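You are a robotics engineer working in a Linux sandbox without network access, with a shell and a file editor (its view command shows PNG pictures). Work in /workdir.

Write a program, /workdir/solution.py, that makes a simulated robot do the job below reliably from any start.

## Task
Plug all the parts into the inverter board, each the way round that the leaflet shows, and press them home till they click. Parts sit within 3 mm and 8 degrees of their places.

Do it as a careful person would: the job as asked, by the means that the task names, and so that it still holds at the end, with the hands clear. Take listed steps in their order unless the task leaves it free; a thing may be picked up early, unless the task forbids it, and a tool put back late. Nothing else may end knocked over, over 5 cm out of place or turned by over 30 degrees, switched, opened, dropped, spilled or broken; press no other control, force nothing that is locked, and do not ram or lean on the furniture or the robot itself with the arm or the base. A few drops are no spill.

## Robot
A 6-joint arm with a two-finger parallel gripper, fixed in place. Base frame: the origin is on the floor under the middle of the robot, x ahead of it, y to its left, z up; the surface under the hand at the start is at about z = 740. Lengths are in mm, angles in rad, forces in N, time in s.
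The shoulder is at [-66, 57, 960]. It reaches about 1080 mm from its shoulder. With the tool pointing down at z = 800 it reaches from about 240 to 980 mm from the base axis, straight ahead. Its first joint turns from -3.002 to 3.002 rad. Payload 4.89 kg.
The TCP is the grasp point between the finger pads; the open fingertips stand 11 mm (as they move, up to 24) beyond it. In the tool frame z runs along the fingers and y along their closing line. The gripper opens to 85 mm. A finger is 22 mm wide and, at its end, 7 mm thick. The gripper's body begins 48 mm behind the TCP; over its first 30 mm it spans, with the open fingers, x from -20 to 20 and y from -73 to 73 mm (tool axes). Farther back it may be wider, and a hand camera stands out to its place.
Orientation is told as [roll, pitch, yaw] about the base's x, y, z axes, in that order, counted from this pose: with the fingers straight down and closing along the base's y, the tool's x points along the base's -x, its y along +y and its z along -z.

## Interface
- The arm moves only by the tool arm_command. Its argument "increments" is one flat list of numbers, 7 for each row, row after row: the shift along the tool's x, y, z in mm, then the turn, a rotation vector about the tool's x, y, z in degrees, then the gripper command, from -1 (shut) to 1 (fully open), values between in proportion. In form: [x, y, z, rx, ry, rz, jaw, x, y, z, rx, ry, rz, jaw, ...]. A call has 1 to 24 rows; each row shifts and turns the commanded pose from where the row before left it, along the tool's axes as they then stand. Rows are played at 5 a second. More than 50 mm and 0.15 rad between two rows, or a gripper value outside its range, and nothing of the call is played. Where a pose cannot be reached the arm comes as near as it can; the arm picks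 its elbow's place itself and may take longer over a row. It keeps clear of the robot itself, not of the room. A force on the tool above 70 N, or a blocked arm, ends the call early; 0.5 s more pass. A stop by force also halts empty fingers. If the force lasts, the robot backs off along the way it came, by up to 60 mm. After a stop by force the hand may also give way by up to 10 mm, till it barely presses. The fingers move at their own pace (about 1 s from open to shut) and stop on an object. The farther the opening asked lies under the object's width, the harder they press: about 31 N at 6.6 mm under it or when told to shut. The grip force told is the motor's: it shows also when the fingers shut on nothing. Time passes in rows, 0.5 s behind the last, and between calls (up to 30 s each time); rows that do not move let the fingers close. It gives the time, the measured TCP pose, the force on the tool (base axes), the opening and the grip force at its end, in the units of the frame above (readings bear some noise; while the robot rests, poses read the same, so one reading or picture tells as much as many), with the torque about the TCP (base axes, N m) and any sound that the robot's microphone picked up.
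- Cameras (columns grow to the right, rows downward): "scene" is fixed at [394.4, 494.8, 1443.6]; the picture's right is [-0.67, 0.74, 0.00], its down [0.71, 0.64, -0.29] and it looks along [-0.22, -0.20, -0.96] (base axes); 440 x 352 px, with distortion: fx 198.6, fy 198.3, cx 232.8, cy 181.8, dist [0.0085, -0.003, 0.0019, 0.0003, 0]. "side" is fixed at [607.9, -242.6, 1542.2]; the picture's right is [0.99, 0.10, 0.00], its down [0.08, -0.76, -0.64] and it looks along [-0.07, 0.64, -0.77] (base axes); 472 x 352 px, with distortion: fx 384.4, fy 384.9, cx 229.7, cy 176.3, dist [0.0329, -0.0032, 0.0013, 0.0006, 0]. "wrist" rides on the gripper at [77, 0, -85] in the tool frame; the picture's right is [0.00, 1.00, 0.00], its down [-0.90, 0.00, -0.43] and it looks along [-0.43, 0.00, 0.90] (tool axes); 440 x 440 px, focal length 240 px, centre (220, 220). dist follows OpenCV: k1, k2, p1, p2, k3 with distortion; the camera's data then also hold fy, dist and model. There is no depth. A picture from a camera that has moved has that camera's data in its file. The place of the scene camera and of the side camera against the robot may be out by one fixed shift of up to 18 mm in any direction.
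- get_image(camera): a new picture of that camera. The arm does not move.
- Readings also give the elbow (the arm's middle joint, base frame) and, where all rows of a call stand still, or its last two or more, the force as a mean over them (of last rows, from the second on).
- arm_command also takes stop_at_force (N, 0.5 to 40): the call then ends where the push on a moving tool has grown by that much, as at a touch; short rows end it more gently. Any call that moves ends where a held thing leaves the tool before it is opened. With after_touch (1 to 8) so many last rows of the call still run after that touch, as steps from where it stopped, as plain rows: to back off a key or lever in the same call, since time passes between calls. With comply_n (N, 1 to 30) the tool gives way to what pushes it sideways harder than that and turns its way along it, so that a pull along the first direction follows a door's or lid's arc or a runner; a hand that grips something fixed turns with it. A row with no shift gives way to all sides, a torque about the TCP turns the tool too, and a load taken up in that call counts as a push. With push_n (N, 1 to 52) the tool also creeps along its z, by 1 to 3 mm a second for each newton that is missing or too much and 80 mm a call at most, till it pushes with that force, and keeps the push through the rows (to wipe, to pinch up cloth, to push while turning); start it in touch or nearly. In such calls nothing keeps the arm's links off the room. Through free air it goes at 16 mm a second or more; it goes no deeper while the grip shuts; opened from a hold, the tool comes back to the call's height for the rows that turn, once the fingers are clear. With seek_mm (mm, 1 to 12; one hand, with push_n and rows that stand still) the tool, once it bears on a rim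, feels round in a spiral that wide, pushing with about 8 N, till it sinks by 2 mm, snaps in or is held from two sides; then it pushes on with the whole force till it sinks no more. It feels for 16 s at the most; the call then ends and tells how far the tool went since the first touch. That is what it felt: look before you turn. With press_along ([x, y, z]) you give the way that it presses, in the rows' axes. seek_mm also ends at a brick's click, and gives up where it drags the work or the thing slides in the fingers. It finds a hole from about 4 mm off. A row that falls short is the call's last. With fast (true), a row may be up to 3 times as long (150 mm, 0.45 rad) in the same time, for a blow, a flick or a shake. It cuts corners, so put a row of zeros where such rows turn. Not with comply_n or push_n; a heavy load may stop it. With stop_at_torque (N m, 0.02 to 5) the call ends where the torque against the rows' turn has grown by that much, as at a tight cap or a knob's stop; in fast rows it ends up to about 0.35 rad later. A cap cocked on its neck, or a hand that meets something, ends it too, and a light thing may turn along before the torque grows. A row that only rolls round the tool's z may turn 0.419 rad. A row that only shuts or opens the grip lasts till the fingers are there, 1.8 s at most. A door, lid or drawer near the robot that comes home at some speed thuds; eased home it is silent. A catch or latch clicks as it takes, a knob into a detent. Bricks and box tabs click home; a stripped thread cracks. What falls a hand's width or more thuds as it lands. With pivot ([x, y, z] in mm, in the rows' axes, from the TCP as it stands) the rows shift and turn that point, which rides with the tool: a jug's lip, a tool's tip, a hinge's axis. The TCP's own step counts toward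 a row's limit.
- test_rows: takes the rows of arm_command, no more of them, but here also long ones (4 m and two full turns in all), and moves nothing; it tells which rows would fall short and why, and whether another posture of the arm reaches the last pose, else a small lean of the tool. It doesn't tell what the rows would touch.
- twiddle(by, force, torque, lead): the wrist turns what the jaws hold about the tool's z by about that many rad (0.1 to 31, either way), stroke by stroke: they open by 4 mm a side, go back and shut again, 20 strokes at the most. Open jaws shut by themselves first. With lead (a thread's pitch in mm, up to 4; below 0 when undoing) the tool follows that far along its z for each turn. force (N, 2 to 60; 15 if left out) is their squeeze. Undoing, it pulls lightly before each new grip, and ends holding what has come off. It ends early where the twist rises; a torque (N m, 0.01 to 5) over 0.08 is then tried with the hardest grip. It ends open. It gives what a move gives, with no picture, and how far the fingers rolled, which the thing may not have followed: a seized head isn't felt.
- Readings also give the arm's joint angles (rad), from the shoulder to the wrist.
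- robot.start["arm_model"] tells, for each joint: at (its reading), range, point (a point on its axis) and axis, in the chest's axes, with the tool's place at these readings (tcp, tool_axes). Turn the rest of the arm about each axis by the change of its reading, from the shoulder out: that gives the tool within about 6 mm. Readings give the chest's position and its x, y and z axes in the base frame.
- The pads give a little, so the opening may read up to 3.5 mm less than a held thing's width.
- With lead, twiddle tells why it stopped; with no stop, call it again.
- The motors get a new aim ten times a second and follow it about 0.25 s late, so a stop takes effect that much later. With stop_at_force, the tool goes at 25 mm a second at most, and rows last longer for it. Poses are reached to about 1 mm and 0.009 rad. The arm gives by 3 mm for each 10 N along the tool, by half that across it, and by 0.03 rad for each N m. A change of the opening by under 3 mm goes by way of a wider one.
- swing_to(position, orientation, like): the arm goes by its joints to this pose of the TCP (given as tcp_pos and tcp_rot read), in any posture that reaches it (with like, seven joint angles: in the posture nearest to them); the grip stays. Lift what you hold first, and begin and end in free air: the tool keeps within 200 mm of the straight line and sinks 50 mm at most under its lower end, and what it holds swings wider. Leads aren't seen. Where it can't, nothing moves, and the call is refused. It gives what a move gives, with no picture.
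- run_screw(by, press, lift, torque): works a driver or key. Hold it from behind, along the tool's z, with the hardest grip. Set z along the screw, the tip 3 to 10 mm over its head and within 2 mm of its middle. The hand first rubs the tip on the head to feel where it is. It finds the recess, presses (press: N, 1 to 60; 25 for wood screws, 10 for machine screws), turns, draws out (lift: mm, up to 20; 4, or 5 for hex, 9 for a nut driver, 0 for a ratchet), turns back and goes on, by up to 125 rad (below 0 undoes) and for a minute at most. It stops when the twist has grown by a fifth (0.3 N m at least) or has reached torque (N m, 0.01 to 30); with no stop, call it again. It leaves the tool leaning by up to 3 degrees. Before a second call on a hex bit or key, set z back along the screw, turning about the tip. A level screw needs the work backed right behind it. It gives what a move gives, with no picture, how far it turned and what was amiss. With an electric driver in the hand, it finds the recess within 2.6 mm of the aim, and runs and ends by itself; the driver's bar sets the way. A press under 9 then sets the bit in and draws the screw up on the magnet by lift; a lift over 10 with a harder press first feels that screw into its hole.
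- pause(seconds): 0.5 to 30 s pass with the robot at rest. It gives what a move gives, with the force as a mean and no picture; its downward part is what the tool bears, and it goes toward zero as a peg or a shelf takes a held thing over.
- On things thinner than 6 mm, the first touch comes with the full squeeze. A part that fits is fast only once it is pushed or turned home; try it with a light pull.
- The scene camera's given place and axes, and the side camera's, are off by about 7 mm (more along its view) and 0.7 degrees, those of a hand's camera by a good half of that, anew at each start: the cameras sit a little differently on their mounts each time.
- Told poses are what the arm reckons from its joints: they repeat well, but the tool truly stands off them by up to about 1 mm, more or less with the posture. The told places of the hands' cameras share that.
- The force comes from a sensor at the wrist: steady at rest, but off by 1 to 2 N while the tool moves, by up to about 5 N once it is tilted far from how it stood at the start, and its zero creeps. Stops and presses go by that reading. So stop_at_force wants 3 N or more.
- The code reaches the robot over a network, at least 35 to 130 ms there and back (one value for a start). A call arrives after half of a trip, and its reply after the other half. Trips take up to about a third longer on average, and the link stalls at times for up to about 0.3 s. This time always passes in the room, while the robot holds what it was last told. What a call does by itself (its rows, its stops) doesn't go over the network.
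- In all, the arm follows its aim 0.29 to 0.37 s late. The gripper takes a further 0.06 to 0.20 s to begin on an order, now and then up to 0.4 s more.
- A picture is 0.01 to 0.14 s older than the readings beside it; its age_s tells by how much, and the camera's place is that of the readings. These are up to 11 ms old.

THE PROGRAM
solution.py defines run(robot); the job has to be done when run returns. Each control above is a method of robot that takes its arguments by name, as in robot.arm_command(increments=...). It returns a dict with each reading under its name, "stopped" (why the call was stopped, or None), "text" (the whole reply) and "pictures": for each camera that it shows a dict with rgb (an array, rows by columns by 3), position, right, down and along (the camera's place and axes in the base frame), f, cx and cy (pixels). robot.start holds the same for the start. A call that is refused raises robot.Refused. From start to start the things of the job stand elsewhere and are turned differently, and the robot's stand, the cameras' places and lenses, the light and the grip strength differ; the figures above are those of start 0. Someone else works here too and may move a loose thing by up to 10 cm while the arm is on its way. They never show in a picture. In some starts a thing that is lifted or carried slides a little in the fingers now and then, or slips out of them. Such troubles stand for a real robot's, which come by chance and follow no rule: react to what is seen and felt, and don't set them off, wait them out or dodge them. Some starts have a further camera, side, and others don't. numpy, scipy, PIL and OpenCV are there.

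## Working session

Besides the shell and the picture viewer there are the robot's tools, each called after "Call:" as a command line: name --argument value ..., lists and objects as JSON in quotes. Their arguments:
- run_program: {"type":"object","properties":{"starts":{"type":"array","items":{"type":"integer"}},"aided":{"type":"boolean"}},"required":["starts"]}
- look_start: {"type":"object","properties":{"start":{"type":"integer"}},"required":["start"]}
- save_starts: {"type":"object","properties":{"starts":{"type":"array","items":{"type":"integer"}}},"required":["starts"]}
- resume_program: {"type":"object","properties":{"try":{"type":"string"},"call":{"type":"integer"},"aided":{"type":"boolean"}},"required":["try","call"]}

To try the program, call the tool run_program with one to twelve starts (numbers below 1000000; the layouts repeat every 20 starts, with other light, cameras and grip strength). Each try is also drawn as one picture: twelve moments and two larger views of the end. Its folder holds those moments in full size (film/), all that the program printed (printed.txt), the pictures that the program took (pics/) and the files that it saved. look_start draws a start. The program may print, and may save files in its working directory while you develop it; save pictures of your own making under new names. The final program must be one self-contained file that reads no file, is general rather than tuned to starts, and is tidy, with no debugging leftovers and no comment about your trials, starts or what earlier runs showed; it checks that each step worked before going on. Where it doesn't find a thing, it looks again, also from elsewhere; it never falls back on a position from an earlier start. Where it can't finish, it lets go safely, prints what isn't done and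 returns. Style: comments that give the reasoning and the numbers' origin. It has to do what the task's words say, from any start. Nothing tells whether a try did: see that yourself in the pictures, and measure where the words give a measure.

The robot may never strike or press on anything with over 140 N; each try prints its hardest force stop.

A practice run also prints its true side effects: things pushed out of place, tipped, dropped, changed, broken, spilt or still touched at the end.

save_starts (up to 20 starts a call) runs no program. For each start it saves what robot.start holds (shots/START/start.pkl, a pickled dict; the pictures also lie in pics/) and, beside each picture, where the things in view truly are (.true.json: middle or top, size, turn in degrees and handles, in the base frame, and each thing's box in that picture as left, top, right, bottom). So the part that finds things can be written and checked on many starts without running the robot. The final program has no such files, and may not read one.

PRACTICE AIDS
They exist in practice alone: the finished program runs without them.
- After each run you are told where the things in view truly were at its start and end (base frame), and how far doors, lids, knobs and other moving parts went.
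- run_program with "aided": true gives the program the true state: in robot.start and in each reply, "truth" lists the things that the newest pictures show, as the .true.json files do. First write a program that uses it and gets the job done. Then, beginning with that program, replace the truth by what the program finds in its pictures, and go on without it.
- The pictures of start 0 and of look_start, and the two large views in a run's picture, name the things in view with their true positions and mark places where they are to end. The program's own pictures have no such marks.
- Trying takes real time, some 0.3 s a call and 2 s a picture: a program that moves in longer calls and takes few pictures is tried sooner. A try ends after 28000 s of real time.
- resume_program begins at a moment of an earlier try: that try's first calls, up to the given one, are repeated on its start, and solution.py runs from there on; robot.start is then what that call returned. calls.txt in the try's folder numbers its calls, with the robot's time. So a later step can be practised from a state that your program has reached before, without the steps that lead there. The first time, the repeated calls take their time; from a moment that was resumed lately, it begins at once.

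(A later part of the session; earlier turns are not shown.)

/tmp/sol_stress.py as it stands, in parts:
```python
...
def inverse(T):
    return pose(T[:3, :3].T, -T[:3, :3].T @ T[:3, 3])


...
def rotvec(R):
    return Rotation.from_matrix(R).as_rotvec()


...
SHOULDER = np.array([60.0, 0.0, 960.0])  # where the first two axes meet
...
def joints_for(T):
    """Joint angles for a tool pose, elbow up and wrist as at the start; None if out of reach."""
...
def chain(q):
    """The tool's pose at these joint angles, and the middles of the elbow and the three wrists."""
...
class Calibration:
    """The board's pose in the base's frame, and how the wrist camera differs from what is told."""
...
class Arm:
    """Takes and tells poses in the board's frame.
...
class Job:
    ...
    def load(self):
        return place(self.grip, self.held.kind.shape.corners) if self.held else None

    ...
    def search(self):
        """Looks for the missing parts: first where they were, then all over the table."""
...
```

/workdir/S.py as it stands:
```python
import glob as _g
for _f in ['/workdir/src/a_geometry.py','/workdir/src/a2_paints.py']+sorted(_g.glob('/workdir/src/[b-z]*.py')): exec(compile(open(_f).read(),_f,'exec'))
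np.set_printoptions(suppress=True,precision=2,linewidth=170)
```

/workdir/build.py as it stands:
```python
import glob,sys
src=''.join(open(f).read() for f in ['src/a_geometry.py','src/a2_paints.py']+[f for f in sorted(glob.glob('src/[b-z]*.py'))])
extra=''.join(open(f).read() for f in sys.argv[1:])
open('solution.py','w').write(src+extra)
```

```bash
cd /workdir && sed -n 1,300p src/k_job.py
```

```text
# ======================================================================================
# The job
# ======================================================================================

SQUEEZE = 8.0  # asking for this much under a part's width gives the full grip
TOUCH = 5.0  # N; well over the sensor's error in motion
PUSH, HARD_PUSH = 19.0, 30.0  # N; the parts click at 10 to 14 N, more when they go in askew
CLICK_TRAVEL = 3.0  # from where a socket's catch begins to bear till the part is home
EMPTY = 5.0  # fingers that shut farther than this hold no part
LIGHT_PULL = 7.0  # N; a part that has not clicked comes out with less
HOVER = 45.0  # pins this far over a socket or a nest are over all that stands round it
# Coloured parts first: once they are accounted for, they can't be taken for the dark ones.
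SEARCH_ORDER = sorted(KINDS, key=lambda kind: (kind.paint == "black", kind.paint == "navy"))
SURVEY_POINTS = np.array([(-340, 20, 10.0), (0, 150, 10), (340, 20, 10)])
LOOKOUTS = np.array([(x, y, 10.0) for x in (-380, 0, 380) for y in (-170, 110)])


class Part:
    def __init__(self, kind, T):
        self.kind, self.pose, self.home, self.pressed, self.troubles = kind, T, False, False, 0

    @property
    def middle(self):
        return place(self.pose, self.kind.shape.middle)


class Job:
    def __init__(self, robot):
        self.robot, self.calibration = robot, Calibration()
        self.arm, self.rng = Arm(robot, self.calibration), np.random.default_rng(0)
        self.parts = []
        self.held, self.grip = None, None  # the part in the hand, and its pose in the tool's frame
        self.last_seen = []  # where parts were that have gone
        self.refuted = []  # parts that close views did not bear out
        self.mishaps = []  # tool poses at which a step has failed

    # ---- What is where ----

    def placed(self, *without):
        return [(part.kind.shape, part.pose) for part in self.parts if part not in (*without, self.held)]

    def room(self, *without):
        return Room(self.calibration, self.placed(*without), self.mishaps)

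    def loose(self, kind=None):
        return [part for part in self.parts if not part.home and kind in (None, part.kind)]

    def missing(self, kind):
        return len(kind.seats) - sum(part.kind is kind for part in self.parts)

    def any_missing(self):
        return any(map(self.missing, KINDS))

    def forget(self, part):
        self.parts.remove(part)
        self.last_seen.append(part.middle)

    def vacant(self, poses, part, *without):
        """Those poses into which a part can be lowered without meeting another."""
        others = Blocks([(TABLE_SHAPE, pose()), *self.placed(part, *without)])
        skin = part.kind.shape.skin(3.5)[0][:, :3]
        return [T for T in poses
                if min(others.gaps(place(T, skin) + height * Z, 0, 3).min() for height in (8, 25, HOVER)) > 2]

    def seats_for(self, part, *without):
        return both_ways(self.vacant(part.kind.seats, part, *without), part.kind.reversible)

    def nests_for(self, part):
        return both_ways(self.vacant(part.kind.nests, part), not part.kind.keyed)

    # ---- Getting about, and looking ----

    def load(self):
        return place(self.grip, self.held.kind.shape.corners) if self.held else None

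    def opening(self):
        return self.arm.width if self.held else self.arm.opening

    def go(self, goal):
        route = self.room().route(self.arm.aim, goal, self.opening(), self.load())
        if route is None:
            raise Trouble("there is no clear way")
        self.arm.travel(route)

    def look(self, point, distances, merit, *at):
        """Goes to a good viewpoint for a point, or for the part there, and takes a view."""
        unknown = [(ON_BOARD, pose())] * self.any_missing()
        room = Room(self.calibration, self.placed() + unknown)
        for farther in (1, 1.3, 1.7):
            poses = self.room(*at).viewpoints(self.arm.tool, point, np.multiply(distances, farther), merit, self.rng)
            for T in itertools.islice(poses, 25):
                route = room.route(self.arm.aim, T, FULL_OPENING)
                if route:
                    self.arm.travel(route)
                    return self.arm.view()
        raise Trouble("there is nowhere to look from")

    def look_round(self, point, distances, count):
        views = []
        for _ in range(count):
            views.append(self.look(point, distances, lambda _, toward: novelty(toward, point, views) + 3 * toward[:, 2]))
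        return views

    def survey(self):
        return [view for point in SURVEY_POINTS for view in self.look_round(point, (320, 380), 2)]

    def find_board(self):
        """Finds the board from afar; where that fails, again with the hand raised and turned."""
        arm, pictures = self.arm, self.robot.start["pictures"]
        first = arm.measured
        for degrees in (0, 70, -70, 140):
            self.calibration.board = pose()
            T = pose(turn(Z, degrees) @ first[:3, :3], first[:3, 3] + 80 * Z)
            if degrees and joints_for(T) is not None:
                arm.move(shifted(arm.aim, (T[2, 3] - arm.aim[2, 3]) * Z))
                arm.move(T)
                pictures = {camera: arm.picture(camera) for camera in pictures}
            self.calibration.board, match = board_roughly(pictures.values(), (200, 0), 1300, 10, range(0, 360, 5))
            # The board matches by 0.7 to 0.85.
            views = self.calibrate_on_board() if match > 0.5 else []
            log('rough', match)
            if views:
                return views
        raise Trouble("the board was not found")

    def calibrate_on_board(self):
        """Looks from above, then from all round. Gives the views, or none if the board does not fit them."""
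        calibration, middle = self.calibration, np.array([0, 0, 45.0])
        views = [self.look(middle + 40 * Y, (400, 440), lambda axes, toward: 8 * toward[:, 2] + np.abs(axes[:, 0, 1]))]
        headings = heading(calibration.board[:3, 0]) + np.arange(-7, 8)
        calibration.board, match = board_roughly([views[0].picture], calibration.board[:2, 3], 560, 4, headings)
        views[0].settle()
        met = calibrate(views, calibration, [20, 6, 3, 0])
        # About 0.7 of the edges are met where the board is, and 0.25 by chance.
        if met < 0.35:
            return []

        def unlike(axes, toward):
            """Turned far from the views before, and tilted by about 30 degrees."""
            turned = np.min([angles_to(axes, view.tool[:3, :3]) for view in views], axis=0)
            return turned / 70 - 1.5 * np.abs(axes[:, 2, 2] + 0.85) + toward[:, 2]

        for _ in range(5):
            views.append(self.look(middle, (210, 270), unlike))
        met2 = calibrate(views, calibration, [10, 5, 2, 0, 0, 0])
        log('board', np.array([match, met, met2]), calibration.board[:3, 3], twist_between(pose(), calibration.mount_error) * np.repeat([1, 57.3], 3))
        return views if met2 > 0.45 else []

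    def take_stock(self, views):
        """Drops the loose parts that the views show to have gone, and adds those that are missing."""
        def sight(point, known, within=np.inf):
            nearest = sorted((view for view in views if view.shows(point[None])[0] and
                              np.linalg.norm(view.eye - point) < within),
                             key=lambda view: np.linalg.norm(view.eye - point))
            return Sight(nearest[:4], known, point, self.rng)

        for part in self.loose():
            if sight(part.middle, self.placed(part), 420).denies(part.kind.shape, part.pose):
                log('  gone', part.kind.name, part.middle)
                self.forget(part)
        for kind in SEARCH_ORDER:
            if not self.missing(kind):
                continue
            known = self.placed()
            points = [*likely_places(kind, views, known, self.missing(kind) + 3)]
            if "card" in kind.name:
                points = [place(nest, kind.shape.middle) for nest in kind.nests] + points
            fits = [Fit(kind, sight(point, known)) for point in points]
            for fit in sorted(fits, key=lambda fit: -fit.strength):
                part = Part(kind, fit.pose)
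                if (self.missing(kind) and fit.strength > 1.0 and
                        not any(np.linalg.norm(part.middle - other.middle) < 18 for other in self.parts) and
                        not any(other.kind is kind and np.linalg.norm(part.middle - other.middle) < 18 and fit.strength < 1.5
                                for other in self.refuted)):
                    self.parts.append(part)
                    log('  found', kind.name, part.middle, part.pose[2, :3], np.array([fit.strength, fit.fitting, fit.gain, fit.edges_met]))

    def search(self):
        """Looks for the missing parts: first where they were, then all over the table."""
        here = self.arm.tool[:3, 3]
        points = [*self.last_seen[::-1], *sorted(LOOKOUTS, key=lambda point: np.linalg.norm(point - here))]
        self.last_seen = []
        for point in points:
            if self.any_missing():
                self.take_stock(self.look_round(point, (250, 330), 3))

    def inspect(self, part):
        """Takes close views of a part till its pose, and which way round it is, are sure."""
        kind, views, fit, misses = part.kind, [], None, 0

        def merit(_, toward):
            return novelty(toward, part.middle, views) + (2 * telling(kind, fit.pose, fit.rival, toward) if fit else 0)

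        for _ in range(9):
            views.append(self.look(part.middle, (160, 200), merit, part))
            known = self.placed(part)
            if len(views) > 1 and Sight(views[-1:], known, part.middle, self.rng).denies(kind.shape, part.pose):
                log('  denied')
                views = views[-1:]  # it has been moved since the views before
            fit = Fit(kind, Sight(views, known, part.middle, self.rng), [part.pose])
            log('  fit', len(views), place(fit.pose, kind.shape.middle), fit.pose[2, :3], 'dbt,lead,str', np.array([fit.doubt, fit.lead, fit.strength]))
            if fit.strength < 1.0:
                misses += 1
            elif len(views) > 1:
                part.pose = fit.pose
                if len(views) >= 3 and fit.doubt < 0.35 and fit.lead > 80:
                    break
            if misses == 2:
                self.forget(part)
                self.refuted.append(part)
                raise Trouble(f"the {kind.name} is not where it was")
        self.check_neighbours(part, views)

    def check_neighbours(self, part, views):
        for other in self.loose():
            if other is not part and np.linalg.norm(other.middle - part.middle) < 130:
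                sight = Sight(views, self.placed(other), other.middle, self.rng)
                fit = Fit(other.kind, sight, [other.pose])
                if fit.strength > 1.2 and fit.doubt < 0.6:
                    other.pose = fit.pose
                elif sight.denies(other.kind.shape, other.pose):
                    self.forget(other)
                    raise Trouble(f"the {other.kind.name} beside it is not where it was")

    # ---- Handling ----

    def reach_down(self, tool):
        """Lowers the fingers beside a part. A stop at speed may be a mere jolt, so it tries again slowly."""
        arm = self.arm
        for speed in (25, 8):
            touched = arm.feel_toward(tool, TOUCH, speed)
            log('  at part', touched, twist_between(tool, arm.tool)[:3])
            if apart(arm.tool, tool)[0] < 2.5:
                return
        if apart(arm.tool, tool)[0] > 3.5:
            raise Trouble("the fingers met something on the way down")

    def pick_up(self, part, move):
        arm, kind = self.arm, part.kind
        opening = move.width + 2 * move.slacks[0]
        arm.set_opening(opening)
        self.go(stand_off(kind, part.pose, part.pose @ move.hold, move.width))
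        # A last look shows that it is still there, and where as this posture of the arm sees it.
        view = arm.view()
        sight = Sight([view], self.placed(part), part.middle, self.rng)
        belief = part.pose, np.diag(np.repeat([0.8, np.radians(1)], 3) ** -2)
        T, _, edges_met = sight.sharpen(kind.shape, part.pose, belief)
        seen, fitting, gain = sight.support(kind.shape, T)
        log('  last look', twist_between(part.pose, T, kind.shape.middle) * np.repeat([1, 57.3], 3), np.array([edges_met, fitting, gain]))
        if seen > 150 and fitting + gain + edges_met < 0.8:
            raise Trouble(f"the {kind.name} has moved")
        tool = T @ move.hold
        arm.move(arm.aim_for(stand_off(kind, T, tool, move.width), view.tool))
        self.reach_down(arm.aim_for(tool, arm.tool))
        grip = inverse(arm.tool) @ T
        arm.set_opening(max(move.width - SQUEEZE, 0))
        width = arm.width
        log('  width', arm.width, move.width, arm.force)
        if not -4 < width - move.width < 3:
            arm.set_opening(opening)
            raise Trouble(f"the fingers shut at {width:.0f} mm, not on the {kind.name}")
        # The pads have centred and squared the part. Told to shut, they grip it hardest.
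        planned = inverse(move.hold)
        self.held, self.grip = part, shifted(planned, twist_between(planned, grip, kind.shape.middle)[:3] * (1, 0, 1))
        arm.set_opening(0)
        arm.move(shifted(arm.aim, (kind.pin_length + 10) * Z), 6)

    def check_grip(self):
        """Takes a view, and finds in it how the part sits in the hand."""
        part, view = self.held, self.arm.view()
        T = held_pose(part.kind, view, self.placed(), view.tool @ self.grip, self.rng)
        if T is None or self.arm.width < EMPTY:
            raise Trouble(f"the {part.kind.name} is not in the hand as it was")
        self.grip, part.pose = inverse(view.tool) @ T, T
        return view

    def slack_at(self, goal):
        """The best slack for letting go at a goal with the present grip, and the gap that it leaves."""
        gaps = [min(slack, goal.clearance(inverse(self.grip), self.arm.width, slack)) for slack in SLACKS]
        return SLACKS[np.argmax(gaps)], max(gaps)

    def line_up(self, goal):
        """Brings the pins to just over their holes. Gives the part's pose when it is fully in."""
        arm, part, target = self.arm, self.held, goal.pose
        over = (part.kind.pin_length + 3) * Z
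        for _ in range(4):
            if self.slack_at(goal)[1] < 0.3:
                raise Trouble(f"the {part.kind.name} has slid, and the fingers no longer fit beside it")
            if arm.feel_toward(shifted(target, over) @ inverse(self.grip), TOUCH, 25):
                log('  touched early', (arm.tool @ self.grip)[2, 3] - target[2, 3] - part.kind.pin_length)
                arm.move(shifted(arm.aim, 4 * Z))
            view = self.check_grip()
            shift = board_shift(view, self.placed() + [(part.kind.shape, part.pose)], goal.pose[:3, 3])
            target = shifted(goal.pose, shift)
            off, angle = apart(part.pose, shifted(target, over))
            log('  lined up', 'shift', shift, 'off', twist_between(shifted(target, over), part.pose) * np.repeat([1, 57.3], 3), 'aim-tool', (arm.aim - view.tool)[:3, 3])
            if off < 3.5 and angle < 4:
                arm.move(arm.aim_for(shifted(target, over) @ inverse(self.grip), view.tool))
                return target
```

```bash
cd /workdir && sed -n 300,600p src/k_job.py
```

```text
                return target
        raise Trouble(f"the {part.kind.name} could not be lined up")

    def height_over(self, target):
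        return (self.arm.tool @ self.grip)[2, 3] - target[2, 3]

    def feel_in(self, target, force):
        """Feels round for the holes, and pushes on into them."""
        arm = self.arm
        stopped = arm.play([arm.aim], push_n=force, seek_mm=4, press_along=(-arm.aim[2, :3]).tolist())
        log('  seek', stopped[:90] if stopped else None, arm.clicked, twist_between(target, arm.tool @ self.grip) * np.repeat([1, 57.3], 3), arm.force)
        arm.play([arm.tool])

    def push_till_click(self):
        """Pushes step by step: under a long hard push the part would be driven up between the pads."""
        arm = self.arm
        before = arm.tool @ self.grip
        # The arm gives by 0.3 to 0.6 mm for each newton, so these come to 30 N or more.
        for step in (7, 4, 4, 4):
            arm.feel_toward(shifted(arm.aim, -step * Z), HARD_PUSH, 10)
            log('  pushed', arm.clicked, -self.height_over(before), arm.force)
            if arm.clicked or arm.force[2] > HARD_PUSH or self.height_over(before) < -CLICK_TRAVEL - 2:
                break
        arm.play([arm.tool])
        if not arm.clicked:
            # Then the part has stayed where it was, and the fingers have slid down it.
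            self.grip = inverse(arm.tool) @ shifted(arm.tool @ self.grip, -self.height_over(before) * Z)

    def push_in(self, target, clicks):
        """Puts the pins into their holes; in a socket it pushes on to the click. True if it went home."""
        arm, entered = self.arm, self.held.kind.pin_length - 2.5
        arm.clicked = False
        log('  before touch', twist_between(target, arm.tool @ self.grip) * np.repeat([1, 57.3], 3))
        # So far that it touches also if the part sits higher in the hand than it seems to.
        touched = arm.feel_toward(shifted(arm.aim, -(self.height_over(target) + 9) * Z), TOUCH + 1, 10)
        log('  touch', touched, arm.clicked, twist_between(target, arm.tool @ self.grip) * np.repeat([1, 57.3], 3), arm.force)
        if not clicks:
            if self.height_over(target) > entered:
                self.feel_in(target, TOUCH + 4)
            return self.height_over(target) < entered
        if not arm.clicked and self.height_over(target) > entered:
            self.feel_in(target, PUSH)
        if not arm.clicked and self.height_over(target) < entered:
            self.push_till_click()
        return arm.clicked

    def put_in(self, goal):
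        """Puts the held part into a seat or a nest."""
        arm, part = self.arm, self.held
        pins = part.kind.pin_length
        self.go(shifted(goal.pose, (pins + HOVER) * Z) @ inverse(self.grip))
        self.check_grip()
        for attempt in range(3):
            target = self.line_up(goal)
            if self.push_in(target, goal.use == "seat"):
                part.home = goal.use == "seat"
                break
            # With its pins in but no click, it is let go and then pressed with the fingertips.
            self.check_grip()
            log('  not in', twist_between(target, part.pose) * np.repeat([1, 57.3], 3))
            if attempt and stands_in(part.pose, [target], pins - 2, 4) is not None:
                break
            if arm.feel_toward(shifted(arm.aim, (pins + 6 + target[2, 3] - part.pose[2, 3]) * Z), LIGHT_PULL, 8):
                log('  holds')
                break
            self.check_grip()
        else:
            raise Trouble(f"the {part.kind.name} would not go in")
        self.let_go(goal)

    def lay_down(self, goal):
        arm = self.arm
        self.go(shifted(goal.pose, (HOVER + 10) * Z) @ inverse(self.grip))
        self.check_grip()
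        if arm.feel_toward(shifted(goal.pose, 12 * Z) @ inverse(self.grip), TOUCH, 25):
            arm.move(shifted(arm.aim, 10 * Z))
            raise Trouble("something lies where the part was to be laid")
        arm.feel_toward(shifted(arm.aim, -18 * Z), TOUCH - 1, 8)
        log('  laid', twist_between(goal.pose, arm.tool @ self.grip)[:3])
        self.let_go(goal)

    def let_go(self, goal):
        arm, part, width = self.arm, self.held, self.arm.width
        arm.set_opening(width + 2 * self.slack_at(goal)[0])
        self.held, part.pose = None, goal.pose
        arm.move(stand_off(part.kind, part.pose, arm.aim, width), 8)
        self.withdraw()

    def withdraw(self):
        """Takes the empty hand straight up over everything, and opens it."""
        self.arm.move(self.room().raised(self.arm.aim, 110, self.arm.opening), 25)
        self.arm.set_opening(FULL_OPENING)

    def press_home(self, part, seat):
        """Presses with the shut fingertips on a part that stands in its socket."""
        arm, kind = self.arm, part.kind
        room, top = self.room(part), place(seat, kind.height * Z)
        # The fingers shut along the board, so that both tips bear on a card's upper edge.
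        tools = [pose(turn(Z, yaw) @ TOOL_DOWN, top + fingertip(0) * Z) for yaw in (90, -90, 0, 180)]
        tool = max(tools, key=lambda T: min(*room.gaps([T], 0), 5))
        arm.set_opening(0)
        self.go(shifted(tool, (kind.pin_length + 10) * Z))
        arm.clicked = False
        arm.feel_toward(shifted(tool, -(3 + 0.4 * HARD_PUSH) * Z), HARD_PUSH, 8)
        log('  pressed', arm.clicked, twist_between(tool, arm.tool)[:3])
        if not arm.clicked and arm.tool[2, 3] - tool[2, 3] > CLICK_TRAVEL - 1:
            raise Trouble(f"the {kind.name} could not be pressed home")
        part.pose, part.home, part.pressed = seat, True, True
        self.withdraw()

    def set_aside(self):
        """Puts the held part down with the grip that it has: in a nest, lying, or else as it is."""
        part, room = self.held, self.room()
        spot = free_spots(room, part.middle + self.rng.normal(0, 300, 3))[0]
        as_it_is = turned_poses(part.kind, part.pose, spot)
        for use, poses in (("nest", self.nests_for(part)), ("floor", lying_poses(part.kind, spot)), ("floor", as_it_is)):
            goals = [Stop(room, part.kind, T, use) for T in poses]
            goals = [goal for goal in goals if self.slack_at(goal)[1] > 0.5]
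            if goals:
                goal = max(goals, key=lambda goal: -(goal.pose @ inverse(self.grip))[2, 2])
                try:
                    return self.put_in(goal) if use == "nest" else self.lay_down(goal)
                except Trouble as trouble:
                    if not self.still_held():
                        raise trouble
        raise Trouble(f"there is nowhere to put the {part.kind.name}")

    def still_held(self):
        """Lets the fingers shut as far as they can. If they are empty, the part is lost."""
        if self.held:
            self.arm.play([self.arm.aim] * 3)
            if self.arm.width < EMPTY:
                self.held.pose = self.arm.tool @ self.grip
                self.held.pose[2, 3] = floor_under(self.held.middle)
                self.forget(self.held)
                self.held = None
        return self.held is not None

    def recover(self):
        """Ends with the hand empty, open and over everything."""
        for _ in range(3):
            try:
                if self.still_held():
                    self.set_aside()
                return self.withdraw()
            except Trouble as trouble:
                print(f"While clearing up: {trouble}.")

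    # ---- The steps ----

    def carry(self, part, move):
        log('  plan', move.goal.use, move.goal.pose[:3, 3], round(move.cost, 1), move.width, move.slacks, 'lean', np.degrees(np.arccos([-(T @ move.hold)[2, 2] - 1e-9 for T in (part.pose, move.goal.pose)])).round())
        start = part.pose
        try:
            self.pick_up(part, move)
            if move.goal.use == "floor":
                self.lay_down(move.goal)
            else:
                self.put_in(move.goal)
        except Trouble:
            self.mishaps += [T @ move.hold for T in (start, move.goal.pose)[:1 + bool(self.held)]]
            raise

    def nudge(self, part):
        """Slides a part that can't be gripped to a freer place. It is then looked for anew."""
        arm = self.arm
        push = plan_nudge(self.room(part), part.kind, part.pose, self.rng)
        if push is None:
            raise Trouble(f"the fingers can't get at the {part.kind.name}")
        start, end = push
        log('  nudge', start[:3, 3], (end - start)[:3, 3], start[:3, 2])
        self.mishaps.append(start)
        arm.set_opening(0)
        self.go(self.room().raised(start, place(part.pose, part.kind.shape.corners)[:, 2].max() + 12, 0))
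        self.reach_down(start)
        touched = arm.feel_toward(end, 2 * TOUCH, 25)
        log('  nudged', touched, (arm.tool - start)[:3, 3])
        part.pose = shifted(part.pose, (arm.tool - start)[:3, 3] * (1, 1, 0))
        self.forget(part)
        arm.move(shifted(arm.aim, 3 * unit((start - end)[:3, 3])))
        self.withdraw()

    def plan(self, part, *without):
        return plan_move(self.room(part, *without), part.kind, part.pose, self.seats_for(part, *without),
                         self.nests_for(part))

    def make_room(self, part):
        """Moves away a loose part that keeps the hand from this one or its seat; or else this one."""
        places = np.array([part.middle, *[seat[:3, 3] for seat in part.kind.seats]])
        near = [other for other in self.loose()
                if other is not part and np.linalg.norm(places - other.middle, axis=1).min() < 110]
        culprit = part
        if near and self.plan(part, *near).goal:
            near.sort(key=lambda other: np.linalg.norm(places - other.middle, axis=1).min())
            culprit = next((other for other in near if self.plan(part, other).goal), near[0])
            self.inspect(culprit)
        move = plan_removal(self.room(culprit), culprit.kind, culprit.pose, self.nests_for(culprit), part.middle)
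        return self.carry(culprit, move) if move.goal else self.nudge(culprit)

    def advance(self, kind):
        """Takes one part of a kind a step toward its seat."""
        if self.any_missing():
            self.search()
        if not self.loose(kind):
            raise Trouble(f"a {kind.name} is missing")
        # One that lies on the board is in the way; one on its side needs the most room to go in.
        part = min(self.loose(kind), key=lambda part: (part.troubles, floor_under(part.middle) < PCB_TOP, part.pose[2, 2] > 0.7,
                                                       np.linalg.norm(part.middle - self.arm.tool[:3, 3])))
        try:
            self.inspect(part)
            # One that stands in its socket is pressed, unless it leans much: then it is taken out
            # and put in anew. Where the one fails, the other gets its turn.
            seat = stands_in(part.pose, self.seats_for(part), kind.pin_length - 1, (9, 14, 0)[part.troubles % 3])
            if seat is not None:
                return self.press_home(part, seat)
            move = self.plan(part)
            return self.carry(part, move) if move.goal else self.make_room(part)
        except Trouble:
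            part.troubles += 1
            raise

    def left(self, kind):
        return len(kind.seats) - sum(part.home for part in self.parts if part.kind is kind)

    def plug_in(self, kind):
        failures = 0
        for _ in range(10 + 4 * len(kind.seats)):
            if not self.left(kind):
                return
            try:
                log(kind.name, round(self.arm.time))
                if failures and failures % 3 == 0:
                    # Things may no longer be where they are thought to be.
                    self.take_stock(self.survey())
                self.advance(kind)
                failures = 0
            except Trouble as trouble:
                print(f"{kind.name}: {trouble}; looking again.")
                failures += 1
                self.recover()

    def all_home(self):
        """Looks over the board. A part that has gone is to be found again, one that leans to be pressed."""
        views = self.look_round(np.array([0, 0, 50.0]), (220, 260), 3)
        for part in [part for part in self.parts if part.home]:
            sight = Sight(views, self.placed(part), part.middle, self.rng)
            shape, top = part.kind.shape, part.kind.height * Z
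            seen = sight.sharpen(shape, sight.climb(shape, np.array([part.pose] * 12), NEAR_SEARCH)[0])[0]
            log('  final', part.kind.name, np.array(sight.support(shape, part.pose)), place(seen, top) - place(part.pose, top))
            if sight.denies(shape, part.pose):
                self.forget(part)
            # From here the top of a part that is home seldom shows more than 2 mm out of place.
            elif np.linalg.norm(place(seen, top) - place(part.pose, top)) > 2.4 and not part.pressed:
                part.home, part.troubles = False, 0
        return not any(map(self.left, KINDS))

    def work(self):
        views = self.find_board() + self.survey()
        balance_colours(views, self.calibration)
        self.take_stock(views)
        for _ in range(3):
            for kind in KINDS:
                self.plug_in(kind)
            if self.all_home():
                break

    def run(self):
        try:
            self.work()
        except Trouble as trouble:
            print(f"Giving up: {trouble}.")
        undone = [f"{self.left(kind)} x {kind.name}" for kind in KINDS if self.left(kind)]
        print("Not plugged in: " + ", ".join(undone) if undone else "All parts are plugged in.", round(self.arm.time))


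def run(robot):
    np.set_printoptions(suppress=True, precision=1, linewidth=250, formatter={'float': lambda v: '%.2f' % v if abs(v) < 3 else '%.1f' % v if abs(v) < 100 else '%.0f' % v})
    Job(robot).run()
```

```bash
cd /workdir && cat > probe_self.py <<'EOF'

def run(robot):
    import pickle,time,re
    rng=np.random.default_rng(1)
    cal=Calibration(); arm=Arm(robot,cal)
    T0=arm.measured; q0=joints_for(T0)
    out=[]
    t0=time.time()
    n=0
    while n<700:
        q=np.array([q0[0],rng.uniform(-0.7,1.0),rng.uniform(2.0,2.8),rng.uniform(0.3,3.8),rng.uniform(0.5,2.6),rng.uniform(-3,3)])
        T,pts=chain(q)
        if T[2,2]>-0.42 or not 750<T[2,3]<1150: continue
        if math.hypot(*(T[:2,3]-SHOULDER[:2]))<180: continue
        # first bend the wrist with the arm stretched out, then fold the arm
        qm=q.copy(); qm[1]=0.2; qm[2]=1.5; qm[3]=q[3]+(qm[1]+qm[2])-(q[1]+q[2])
        qs=[q0+(qm-q0)*s for s in np.linspace(0,1,9)[1:]]+[qm+(q-qm)*s for s in np.linspace(0,1,15)[1:]]
        rows=[];last=T0
        for qq in qs:
            P=chain(qq)[0]; step=inverse(last)@P; last=P
            rows+=[*step[:3,3].tolist(),*np.degrees(rotvec(step[:3,:3])).tolist(),1.0]
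        try: r=robot.test_rows(increments=rows)
        except robot.Refused as e:
            print('refused',e); n+=1; continue
        out.append((np.array(qs),r['text'],r.get('would fall short')))
        n+=1
        if n<8: print(q.round(2),r['text'][:300])
    pickle.dump(out,open('probe.pkl','wb'))
    print(time.time()-t0)
EOF
python3 build.py probe_self.py
```

```text
(no output)
```

Call:
run_program --starts '[7]'

```text
start 7: the program ran to its end; ended at 105 s after 700 calls; force stops 0; side effects: none; picture: runs/017_start7/film.png
truly, at the start (base frame, mm): gate driver card middle [50.0, 685.0, 771.0], turned 0.0 degrees; gate driver card middle [-20.0, 685.0, 771.0], turned 0.0 degrees; gate driver card middle [450.0, 685.0, 771.0], turned 0.0 degrees; gate driver card middle [520.0, 685.0, 771.0], turned 0.0 degrees; round capacitor middle [66.0, 763.0, 771.0], turned 149.0 degrees; round capacitor middle [-54.0, 775.0, 771.0], turned 52.0 degrees; round capacitor middle [127.0, 428.0, 755.0], turned -2.0 degrees; ring choke middle [543.0, 518.0, 757.0], turned 156.0 degrees; current sensor middle [533.0, 774.0, 755.0], turned 135.0 degrees; control card middle [460.0, 550.0, 774.0], turned 0.0 degrees; black relay middle [372.0, 421.0, 754.0], turned -71.0 degrees; yellow fuse middle [-96.0, 460.0, 752.0], turned -91.0 degrees; yellow fuse middle [198.0, 746.0, 752.0], turned 130.0 degrees; orange terminal block middle [177.0, 707.0, 763.0], turned 54.0 degrees; green terminal block middle [387.0, 678.0, 763.0], turned 176.0 degrees; inverter main board middle [250.0, 570.0, 770.0], turned 0.0 degrees
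truly, at the end (base frame, mm): gate driver card middle [50.0, 685.0, 771.0], turned 0.0 degrees; gate driver card middle [-20.0, 685.0, 771.0], turned 0.0 degrees; gate driver card middle [450.0, 685.0, 771.0], turned 0.0 degrees; gate driver card middle [520.0, 685.0, 771.0], turned 0.0 degrees; round capacitor middle [66.0, 763.0, 771.0], turned 149.0 degrees; round capacitor middle [-54.0, 775.0, 771.0], turned 52.0 degrees; round capacitor middle [127.0, 428.0, 755.0], turned -2.0 degrees; ring choke middle [543.0, 518.0, 757.0], turned 156.0 degrees; current sensor middle [533.0, 774.0, 755.0], turned 135.0 degrees; control card middle [460.0, 550.0, 774.0], turned 0.0 degrees; black relay middle [372.0, 421.0, 754.0], turned -71.0 degrees; yellow fuse middle [-96.0, 460.0, 752.0], turned -91.0 degrees; yellow fuse middle [198.0, 746.0, 752.0], turned 130.0 degrees; orange terminal block middle [177.0, 707.0, 763.0], turned 54.0 degrees; green terminal block middle [387.0, 678.0, 763.0], turned 176.0 degrees; inverter main board middle [250.0, 570.0, 770.0], turned 0.0 degrees
[ 0.59  0.07  2.11  1.71  0.93 -1.43] every row is in reach
[0.59 0.18 2.09 2.48 2.13 0.68] every row is in reach
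[0.59 0.17 2.41 2.94 0.81 1.92] every row is in reach
[ 0.59 -0.22  2.17  2.54  2.19  2.78] every row is in reach
[0.59 0.42 2.2  2.99 0.94 1.99] every row is in reach
[0.59 0.02 2.08 2.52 1.3  1.35] every row is in reach
[0.59 0.41 2.34 3.34 1.83 1.86] every row is in reach
210.13193249702454
```

```bash
cd /workdir && python3 build.py && export OMP_NUM_THREADS=1 && cat > t_self.py <<'EOF'
import pickle,re,collections
from S import *
out=pickle.load(open('runs/017_start7/probe.pkl','rb'))
print(len(out), collections.Counter(re.sub(r'[-\d.]+','#',o[1])[:140] for o in out).most_common(8))
bad=[o for o in out if 'every row' not in o[1]]
for o in bad[:25]: print(o[0][-1].round(2), o[1][:200], o[2])
EOF
python3 t_self.py
```

```text
700 [('every row is in reach', 566), ("would fall short: row # (row #: the arm would meet the robot's body; short by # mm and # rad; no clear posture reaches the last pose from he", 37), ("would fall short: row #, # (row #: the arm would meet the robot's body; short by # mm and # rad; no clear posture reaches the last pose from", 32), ("would fall short: row #, #, # (row #: the arm would meet the robot's body; short by # mm and # rad; no clear posture reaches the last pose f", 23), ("would fall short: row #, #, #, # (row #: the arm would meet the robot's body; short by # mm and # rad; no clear posture reaches the last pos", 20), ("would fall short: row #, #, #, #, # (row #: the arm would meet the robot's body; short by # mm and # rad; no clear posture reaches the last ", 13), ("would fall short: row #, # (row #: the arm would meet the robot's body; short by # mm and # rad; another posture of the arm reaches the last", 3), ("would fall short: row #, #, #, #, #, #, #, #, #, #, #, #, #, #, # (row #: the arm would meet the robot's body; short by #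 mm and # rad; no c", 2)]
[ 0.59 -0.48  2.3   1.77  1.9  -0.26] would fall short: row 21, 22 (row 21: the arm would meet the robot's body; short by 20.0 mm and 0.0 rad; no clear posture reaches the last pose from here; it does with the tool turned by [-0.262, -0.0 row 21, 22 (row 21: the arm would meet the robot's body; short by 20.0 mm and 0.0 rad; no clear posture reaches the last pose from here; it does with the tool turned by [-0.262, -0.017, -0.035] rad about the base axes)
[ 0.59 -0.57  2.39  1.04  0.78  0.04] would fall short: row 19, 20, 21, 22 (row 19: the arm would meet the robot's body; short by 6.0 mm and 0.0 rad; no clear posture reaches the last pose from here; it does with the tool turned by [-0.10 row 19, 20, 21, 22 (row 19: the arm would meet the robot's body; short by 6.0 mm and 0.0 rad; no clear posture reaches the last pose from here; it does with the tool turned by [-0.105, 0.087, 0.227] rad about the base axes)
[ 0.59 -0.57  2.77  2.19  2.13  0.18] would fall short: row 19, 20, 21, 22 (row 19: the arm would meet the robot's body; short by 7.0 mm and 0.0 rad; no clear posture reaches the last pose from here; it does with the tool turned by [-0.22 row 19, 20, 21, 22 (row 19: the arm would meet the robot's body; short by 7.0 mm and 0.0 rad; no clear posture reaches the last pose from here; it does with the tool turned by [-0.227, -0.105, -0.017] rad about the base axes)
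[ 0.59 -0.48  2.31  1.49  2.34 -0.49] would fall short: row 21, 22 (row 21: the arm would meet the robot's body; short by 17.0 mm and 0.0 rad; no clear posture reaches the last pose from here; it does with the tool turned by [-0.227, 0.03 row 21, 22 (row 21: the arm would meet the robot's body; short by 17.0 mm and 0.0 rad; no clear posture reaches the last pose from here; it does with the tool turned by [-0.227, 0.035, -0.105] rad about the base axes)
[ 0.59 -0.56  2.74  2.48  0.75 -2.32] would fall short: row 20, 21, 22 (row 20: the arm would meet the robot's body; short by 36.0 mm and 0.0 rad; no clear posture reaches the last pose from here; it does with the tool turned by [0.244, 0 row 20, 21, 22 (row 20: the arm would meet the robot's body; short by 36.0 mm and 0.0 rad; no clear posture reaches the last pose from here; it does with the tool turned by [0.244, 0.017, -0.087] rad about the base axes)
[ 0.59 -0.34  2.79  2.84  2.32 -2.7 ] would fall short: row 22 (row 22: the arm would meet the robot's body; short by 6.0 mm and 0.0 rad; no clear posture reaches the last pose from here; it does with the tool turned by [0.209, 0.035, 0.1 row 22 (row 22: the arm would meet the robot's body; short by 6.0 mm and 0.0 rad; no clear posture reaches the last pose from here; it does with the tool turned by [0.209, 0.035, 0.157] rad about the base axes)
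[ 0.59 -0.47  2.44  2.31  0.78  1.3 ] would fall short: row 21, 22 (row 21: the arm would meet the robot's body; short by 14.0 mm and 0.0 rad; no clear posture reaches the last pose from here; it does with the tool turned by [-0.209, 0.07 row 21, 22 (row 21: the arm would meet the robot's body; short by 14.0 mm and 0.0 rad; no clear posture reaches the last pose from here; it does with the tool turned by [-0.209, 0.07, 0.14] rad about the base axes)
[0.59 0.91 2.77 3.77 0.59 1.96] would fall short: row 22 (row 22: the arm would meet the robot's body; short by 23.0 mm and 0.0 rad; no clear posture reaches the last pose from here; it does with the tool turned by [-0.017, 0.157, 0 row 22 (row 22: the arm would meet the robot's body; short by 23.0 mm and 0.0 rad; no clear posture reaches the last pose from here; it does with the tool turned by [-0.017, 0.157, 0.209] rad about the base axes)
[ 0.59 -0.48  2.42  2.2   1.54 -1.76] would fall short: row 21, 22 (row 21: the arm would meet the robot's body; short by 21.0 mm and 0.0 rad; no clear posture reaches the last pose from here; it does with the tool turned by [-0.192, 0.19 row 21, 22 (row 21: the arm would meet the robot's body; short by 21.0 mm and 0.0 rad; no clear posture reaches the last pose from here; it does with the tool turned by [-0.192, 0.192, 0.0] rad about the base axes)
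[ 0.59 -0.43  2.16  1.3   1.78  2.02] would fall short: row 22 (row 22: the arm would meet the robot's body; short by 17.0 mm and 0.0 rad; no clear posture reaches the last pose from here; it does with the tool turned by [-0.052, 0.244, - row 22 (row 22: the arm would meet the robot's body; short by 17.0 mm and 0.0 rad; no clear posture reaches the last pose from here; it does with the tool turned by [-0.052, 0.244, -0.087] rad about the base axes)
[ 0.59 -0.47  2.64  2.42  0.95  1.18] would fall short: row 21, 22 (row 21: the arm would meet the robot's body; short by 19.0 mm and 0.0 rad; no clear posture reaches the last pose from here; it does with the tool turned by [-0.052, 0.19 row 21, 22 (row 21: the arm would meet the robot's body; short by 19.0 mm and 0.0 rad; no clear posture reaches the last pose from here; it does with the tool turned by [-0.052, 0.192, 0.157] rad about the base axes)
[ 0.59 -0.48  2.54  2.59  0.51  0.07] would fall short: row 21, 22 (row 21: the arm would meet the robot's body; short by 22.0 mm and 0.0 rad; no clear posture reaches the last pose from here; it does with the tool turned by [-0.157, 0.05 row 21, 22 (row 21: the arm would meet the robot's body; short by 22.0 mm and 0.0 rad; no clear posture reaches the last pose from here; it does with the tool turned by [-0.157, 0.052, 0.209] rad about the base axes)
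[ 0.59 -0.63  2.61  1.14  1.2   0.48] would fall short: row 19, 20, 21, 22 (row 19: the arm would meet the robot's body; short by 31.0 mm and 0.0 rad; no clear posture reaches the last pose from here) row 19, 20, 21, 22 (row 19: the arm would meet the robot's body; short by 31.0 mm and 0.0 rad; no clear posture reaches the last pose from here)
[ 0.59 -0.49  2.78  3.17  2.24  2.6 ] would fall short: row 21, 22 (row 21: the arm would meet the robot's body; short by 27.0 mm and 0.0 rad; no clear posture reaches the last pose from here; it does with the tool turned by [0.105, 0.209 row 21, 22 (row 21: the arm would meet the robot's body; short by 27.0 mm and 0.0 rad; no clear posture reaches the last pose from here; it does with the tool turned by [0.105, 0.209, 0.122] rad about the base axes)
[ 0.59 -0.5   2.17  1.66  2.35 -1.  ] would fall short: row 20, 21, 22 (row 20: the arm would meet the robot's body; short by 4.0 mm and 0.0 rad; no clear posture reaches the last pose from here; it does with the tool turned by [-0.157, 0 row 20, 21, 22 (row 20: the arm would meet the robot's body; short by 4.0 mm and 0.0 rad; no clear posture reaches the last pose from here; it does with the tool turned by [-0.157, 0.122, -0.175] rad about the base axes)
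[ 0.59 -0.61  2.5   2.5   2.6   0.61] would fall short: row 8, 9, 10, 11, 12, 13, 14, 15, 16, 17, 18, 19, 20, 21, 22 (row 8: the arm would meet the robot's body; short by 12.0 mm and 0.035 rad; no clear posture reaches the last pose from  row 8, 9, 10, 11, 12, 13, 14, 15, 16, 17, 18, 19, 20, 21, 22 (row 8: the arm would meet the robot's body; short by 12.0 mm and 0.035 rad; no clear posture reaches the last pose from here; it does with the tool turned by [0.175, 0.157, 0.122] rad about the base axes)
[ 0.59 -0.48  2.3   1.81  2.5   1.11] would fall short: row 21, 22 (row 21: the arm would meet the robot's body; short by 17.0 mm and 0.0 rad; no clear posture reaches the last pose from here; it does with the tool turned by [-0.175, 0.05 row 21, 22 (row 21: the arm would meet the robot's body; short by 17.0 mm and 0.0 rad; no clear posture reaches the last pose from here; it does with the tool turned by [-0.175, 0.052, -0.192] rad about the base axes)
[ 0.59 -0.42  2.56  3.19  1.84  0.48] would fall short: row 22 (row 22: the arm would meet the robot's body; short by 17.0 mm and 0.0 rad; no clear posture reaches the last pose from here; it does with the tool turned by [-0.035, 0.244, 0 row 22 (row 22: the arm would meet the robot's body; short by 17.0 mm and 0.0 rad; no clear posture reaches the last pose from here; it does with the tool turned by [-0.035, 0.244, 0.07] rad about the base axes)
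[0.59 0.1  2.79 2.75 0.62 2.46] would fall short: row 22 (row 22: the arm would meet the robot's body; short by 5.0 mm and 0.0 rad; no clear posture reaches the last pose from here; it does with the tool turned by [0.122, 0.209, 0.1 row 22 (row 22: the arm would meet the robot's body; short by 5.0 mm and 0.0 rad; no clear posture reaches the last pose from here; it does with the tool turned by [0.122, 0.209, 0.105] rad about the base axes)
[ 0.59 -0.44  2.44  2.69  2.15  0.25] would fall short: row 22 (row 22: the arm would meet the robot's body; short by 29.0 mm and 0.0 rad; no clear posture reaches the last pose from here; it does with the tool turned by [-0.175, -0.052,  row 22 (row 22: the arm would meet the robot's body; short by 29.0 mm and 0.0 rad; no clear posture reaches the last pose from here; it does with the tool turned by [-0.175, -0.052, -0.192] rad about the base axes)
[ 0.59 -0.53  2.28  1.55  2.07  1.38] would fall short: row 20, 21, 22 (row 20: the arm would meet the robot's body; short by 14.0 mm and 0.0 rad; no clear posture reaches the last pose from here; it does with the tool turned by [-0.192,  row 20, 21, 22 (row 20: the arm would meet the robot's body; short by 14.0 mm and 0.0 rad; no clear posture reaches the last pose from here; it does with the tool turned by [-0.192, 0.14, -0.105] rad about the base axes)
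[ 0.59 -0.69  2.53  0.88  0.83  2.44] would fall short: row 18, 19, 20, 21, 22 (row 18: the arm would meet the robot's body; short by 21.0 mm and 0.0 rad; no clear posture reaches the last pose from here; it does with the tool turned by [ row 18, 19, 20, 21, 22 (row 18: the arm would meet the robot's body; short by 21.0 mm and 0.0 rad; no clear posture reaches the last pose from here; it does with the tool turned by [-0.14, 0.262, 0.436] rad about the base axes)
[ 0.59 -0.56  2.3   1.71  1.58 -0.89] would fall short: row 19, 20, 21, 22 (row 19: the arm would meet the robot's body; short by 4.0 mm and 0.0 rad; no clear posture reaches the last pose from here; it does with the tool turned by [-0.17 row 19, 20, 21, 22 (row 19: the arm would meet the robot's body; short by 4.0 mm and 0.0 rad; no clear posture reaches the last pose from here; it does with the tool turned by [-0.175, 0.192, 0.0] rad about the base axes)
[ 0.59 -0.62  2.48  2.3   1.46 -2.95] would fall short: row 19, 20, 21, 22 (row 19: the arm would meet the robot's body; short by 24.0 mm and 0.0 rad; no clear posture reaches the last pose from here; it does with the tool turned by [0.22 row 19, 20, 21, 22 (row 19: the arm would meet the robot's body; short by 24.0 mm and 0.0 rad; no clear posture reaches the last pose from here; it does with the tool turned by [0.227, 0.087, 0.105] rad about the base axes)
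[0.59 0.3  2.79 2.45 0.85 2.6 ] would fall short: row 22 (row 22: the arm would meet the robot's body; short by 8.0 mm and 0.0 rad; no clear posture reaches the last pose from here; it does with the tool turned by [0.14, 0.209, -0.0 row 22 (row 22: the arm would meet the robot's body; short by 8.0 mm and 0.0 rad; no clear posture reaches the last pose from here; it does with the tool turned by [0.14, 0.209, -0.07] rad about the base axes)
```

```bash
cd /workdir && export OMP_NUM_THREADS=1 && cat > t_self.py <<'EOF'
import pickle,re,collections
from S import *
import matplotlib; matplotlib.use('Agg'); import matplotlib.pyplot as plt
out=pickle.load(open('runs/017_start7/probe.pkl','rb'))
good=[];bad=[]
for qs,t,_ in out:
    m=re.search(r'\(row (\d+):',t)
    if m: 
        k=int(m.group(1))-1; bad.append(qs[k]); good+=list(qs[max(0,k-2):k])
    else: good.append(qs[-1])
good=np.array(good);bad=np.array(bad)
fig,ax=plt.subplots(1,3,figsize=(15,5))
for a,(i,j) in zip(ax,[(1,2),(2,4),(3,4)]):
    a.plot(good[:,i],good[:,j],'g.',ms=3); a.plot(bad[:,i],bad[:,j],'r.'); a.set_xlabel('q%d'%(i+1)); a.set_ylabel('q%d'%(j+1))
plt.savefig('v/a.png',dpi=70)
print(bad[bad[:,1]>-0.35].round(2))
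EOF
python3 t_self.py; ls runs/017_start7/film | head -3
```

```text
00_0s.png
01_10s.png
02_20s.pngTraceback (most recent call last):
  File "/workdir/t_self.py", line 3, in <module>
    import matplotlib; matplotlib.use('Agg'); import matplotlib.pyplot as plt
    ^^^^^^^^^^^^^^^^^
ModuleNotFoundError: No module named 'matplotlib'
```

```bash
cd /workdir && export OMP_NUM_THREADS=1 && cat > t_self.py <<'EOF'
import pickle,re,collections
from S import *
out=pickle.load(open('runs/017_start7/probe.pkl','rb'))
good=[];bad=[]
for qs,t,_ in out:
    m=re.search(r'\(row (\d+):',t)
    if m: 
        k=int(m.group(1))-1; bad.append(qs[k]); good+=list(qs[max(0,k-2):k])
    else: good.append(qs[-1])
good=np.array(good);bad=np.array(bad)
print('good q2 min',np.sort(good[:,1])[:10].round(2))
print('bad q2',np.sort(bad[:,1]).round(2))
print(bad[bad[:,1]>-0.35].round(2))
EOF
python3 t_self.py
```

```text
good q2 min [-0.4 -0.4 -0.4 -0.4 -0.4 -0.4 -0.4 -0.4 -0.4 -0.4]
bad q2 [-0.46 -0.46 -0.45 -0.45 -0.45 -0.45 -0.45 -0.45 -0.45 -0.45 -0.45 -0.45 -0.44 -0.44 -0.44 -0.44 -0.44 -0.44 -0.44 -0.44 -0.44 -0.44 -0.44 -0.44 -0.44 -0.44 -0.44 -0.44
 -0.44 -0.44 -0.44 -0.43 -0.43 -0.43 -0.43 -0.43 -0.43 -0.43 -0.43 -0.43 -0.43 -0.43 -0.43 -0.43 -0.43 -0.43 -0.43 -0.43 -0.43 -0.43 -0.43 -0.43 -0.43 -0.43 -0.43 -0.43
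 -0.43 -0.42 -0.42 -0.42 -0.42 -0.42 -0.42 -0.42 -0.42 -0.42 -0.42 -0.42 -0.42 -0.42 -0.42 -0.42 -0.41 -0.41 -0.41 -0.41 -0.41 -0.41 -0.41 -0.41 -0.41 -0.41 -0.41 -0.41
 -0.41 -0.41 -0.41 -0.41 -0.41 -0.41 -0.41 -0.41 -0.41 -0.41 -0.41 -0.4  -0.4  -0.4  -0.4  -0.4  -0.4  -0.4  -0.4  -0.4  -0.4  -0.4  -0.4  -0.4  -0.4  -0.4  -0.37 -0.36
 -0.35 -0.34 -0.34 -0.28 -0.28 -0.26 -0.24 -0.2  -0.2  -0.17 -0.13 -0.06 -0.05  0.03  0.1   0.17  0.2   0.2   0.3   0.41  0.54  0.91]
[[ 0.59 -0.34  2.79  2.84  2.32 -2.7 ]
 [ 0.59  0.91  2.77  3.77  0.59  1.96]
 [ 0.59  0.2   1.5   2.31  2.6   0.61]
 [ 0.59  0.1   2.79  2.75  0.62  2.46]
 [ 0.59  0.3   2.79  2.45  0.85  2.6 ]
 [ 0.59 -0.2   2.47  1.3   1.27  1.34]
 [ 0.59 -0.24  2.8   3.38  2.29 -2.34]
 [ 0.59 -0.2   2.52  1.44  1.3   1.19]
 [ 0.59  0.03  2.79  3.12  0.59  0.66]
 [ 0.59 -0.13  2.52  1.38  1.2  -1.96]
 [ 0.59  0.41  2.8   3.71  0.89  0.82]
 [ 0.59 -0.06  2.78  2.44  1.04 -2.78]
 [ 0.59  0.2   1.5   1.86  2.58  0.89]
 [ 0.59 -0.28  2.32  0.95  1.22  0.87]
 [ 0.59 -0.35  2.8   2.64  0.66  2.29]
 [ 0.59 -0.28  2.59  1.33  0.89 -0.86]
 [ 0.59 -0.34  2.42  1.22  1.22  0.11]
 [ 0.59 -0.26  2.79  2.5   0.5   0.74]
 [ 0.59  0.54  2.79  3.73  0.76 -2.79]
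 [ 0.59 -0.05  2.58  1.57  1.18  0.8 ]
 [ 0.59  0.17  2.61  2.29  1.96  2.16]
 [ 0.59 -0.17  2.46  1.27  1.39  2.75]]
```

View /workdir/runs/017_start7/film/00_0s.png

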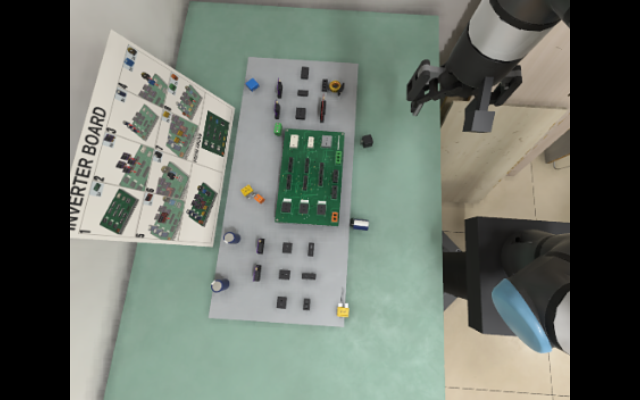

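```bash
cd /workdir && cat > probe_self.py <<'EOF'

def run(robot):
    import pickle,time,re
    rng=np.random.default_rng(1)
    cal=Calibration(); arm=Arm(robot,cal)
    T0=arm.measured; q0=joints_for(T0)
    res=[]
    for q1 in np.arange(-2.8,2.9,0.2):
      r2=[]
      for q3 in (1.7,2.4):
        qm=q0.copy(); qm[1]=0.35; qm[2]=q3-0.3; qm[3]=qm[1]+qm[2]
        qa=qm.copy(); qa[0]=q1; qa[5]=0
        qs=[qm]+[qm+(qa-qm)*s for s in np.linspace(0,1,6)[1:]]
        for q2 in np.linspace(0.3,-0.72,18):
            q=qa.copy(); q[1]=q2; q[2]=q3; q[3]=q2+q3+0.3; qs.append(q)
        rows=[];last=T0
        for qq in qs:
            P=chain(qq)[0]; step=inverse(last)@P; last=P
            rows+=[*step[:3,3].tolist(),*np.degrees(rotvec(step[:3,:3])).tolist(),1.0]
        try: r=robot.test_rows(increments=rows)
        except robot.Refused as e:
            r2.append(('refused',str(e)[:50])); continue
        m=re.search(r'\(row (\d+): ([^;]*); short by ([\d.]+)',r['text'])
        r2.append((int(m.group(1)),round(float(qs[int(m.group(1))-1][1]),2),m.group(2)[-12:],m.group(3)) if m else None)
      print(round(q1,1),r2)
EOF
python3 build.py probe_self.py
```

```text
(no output)
```

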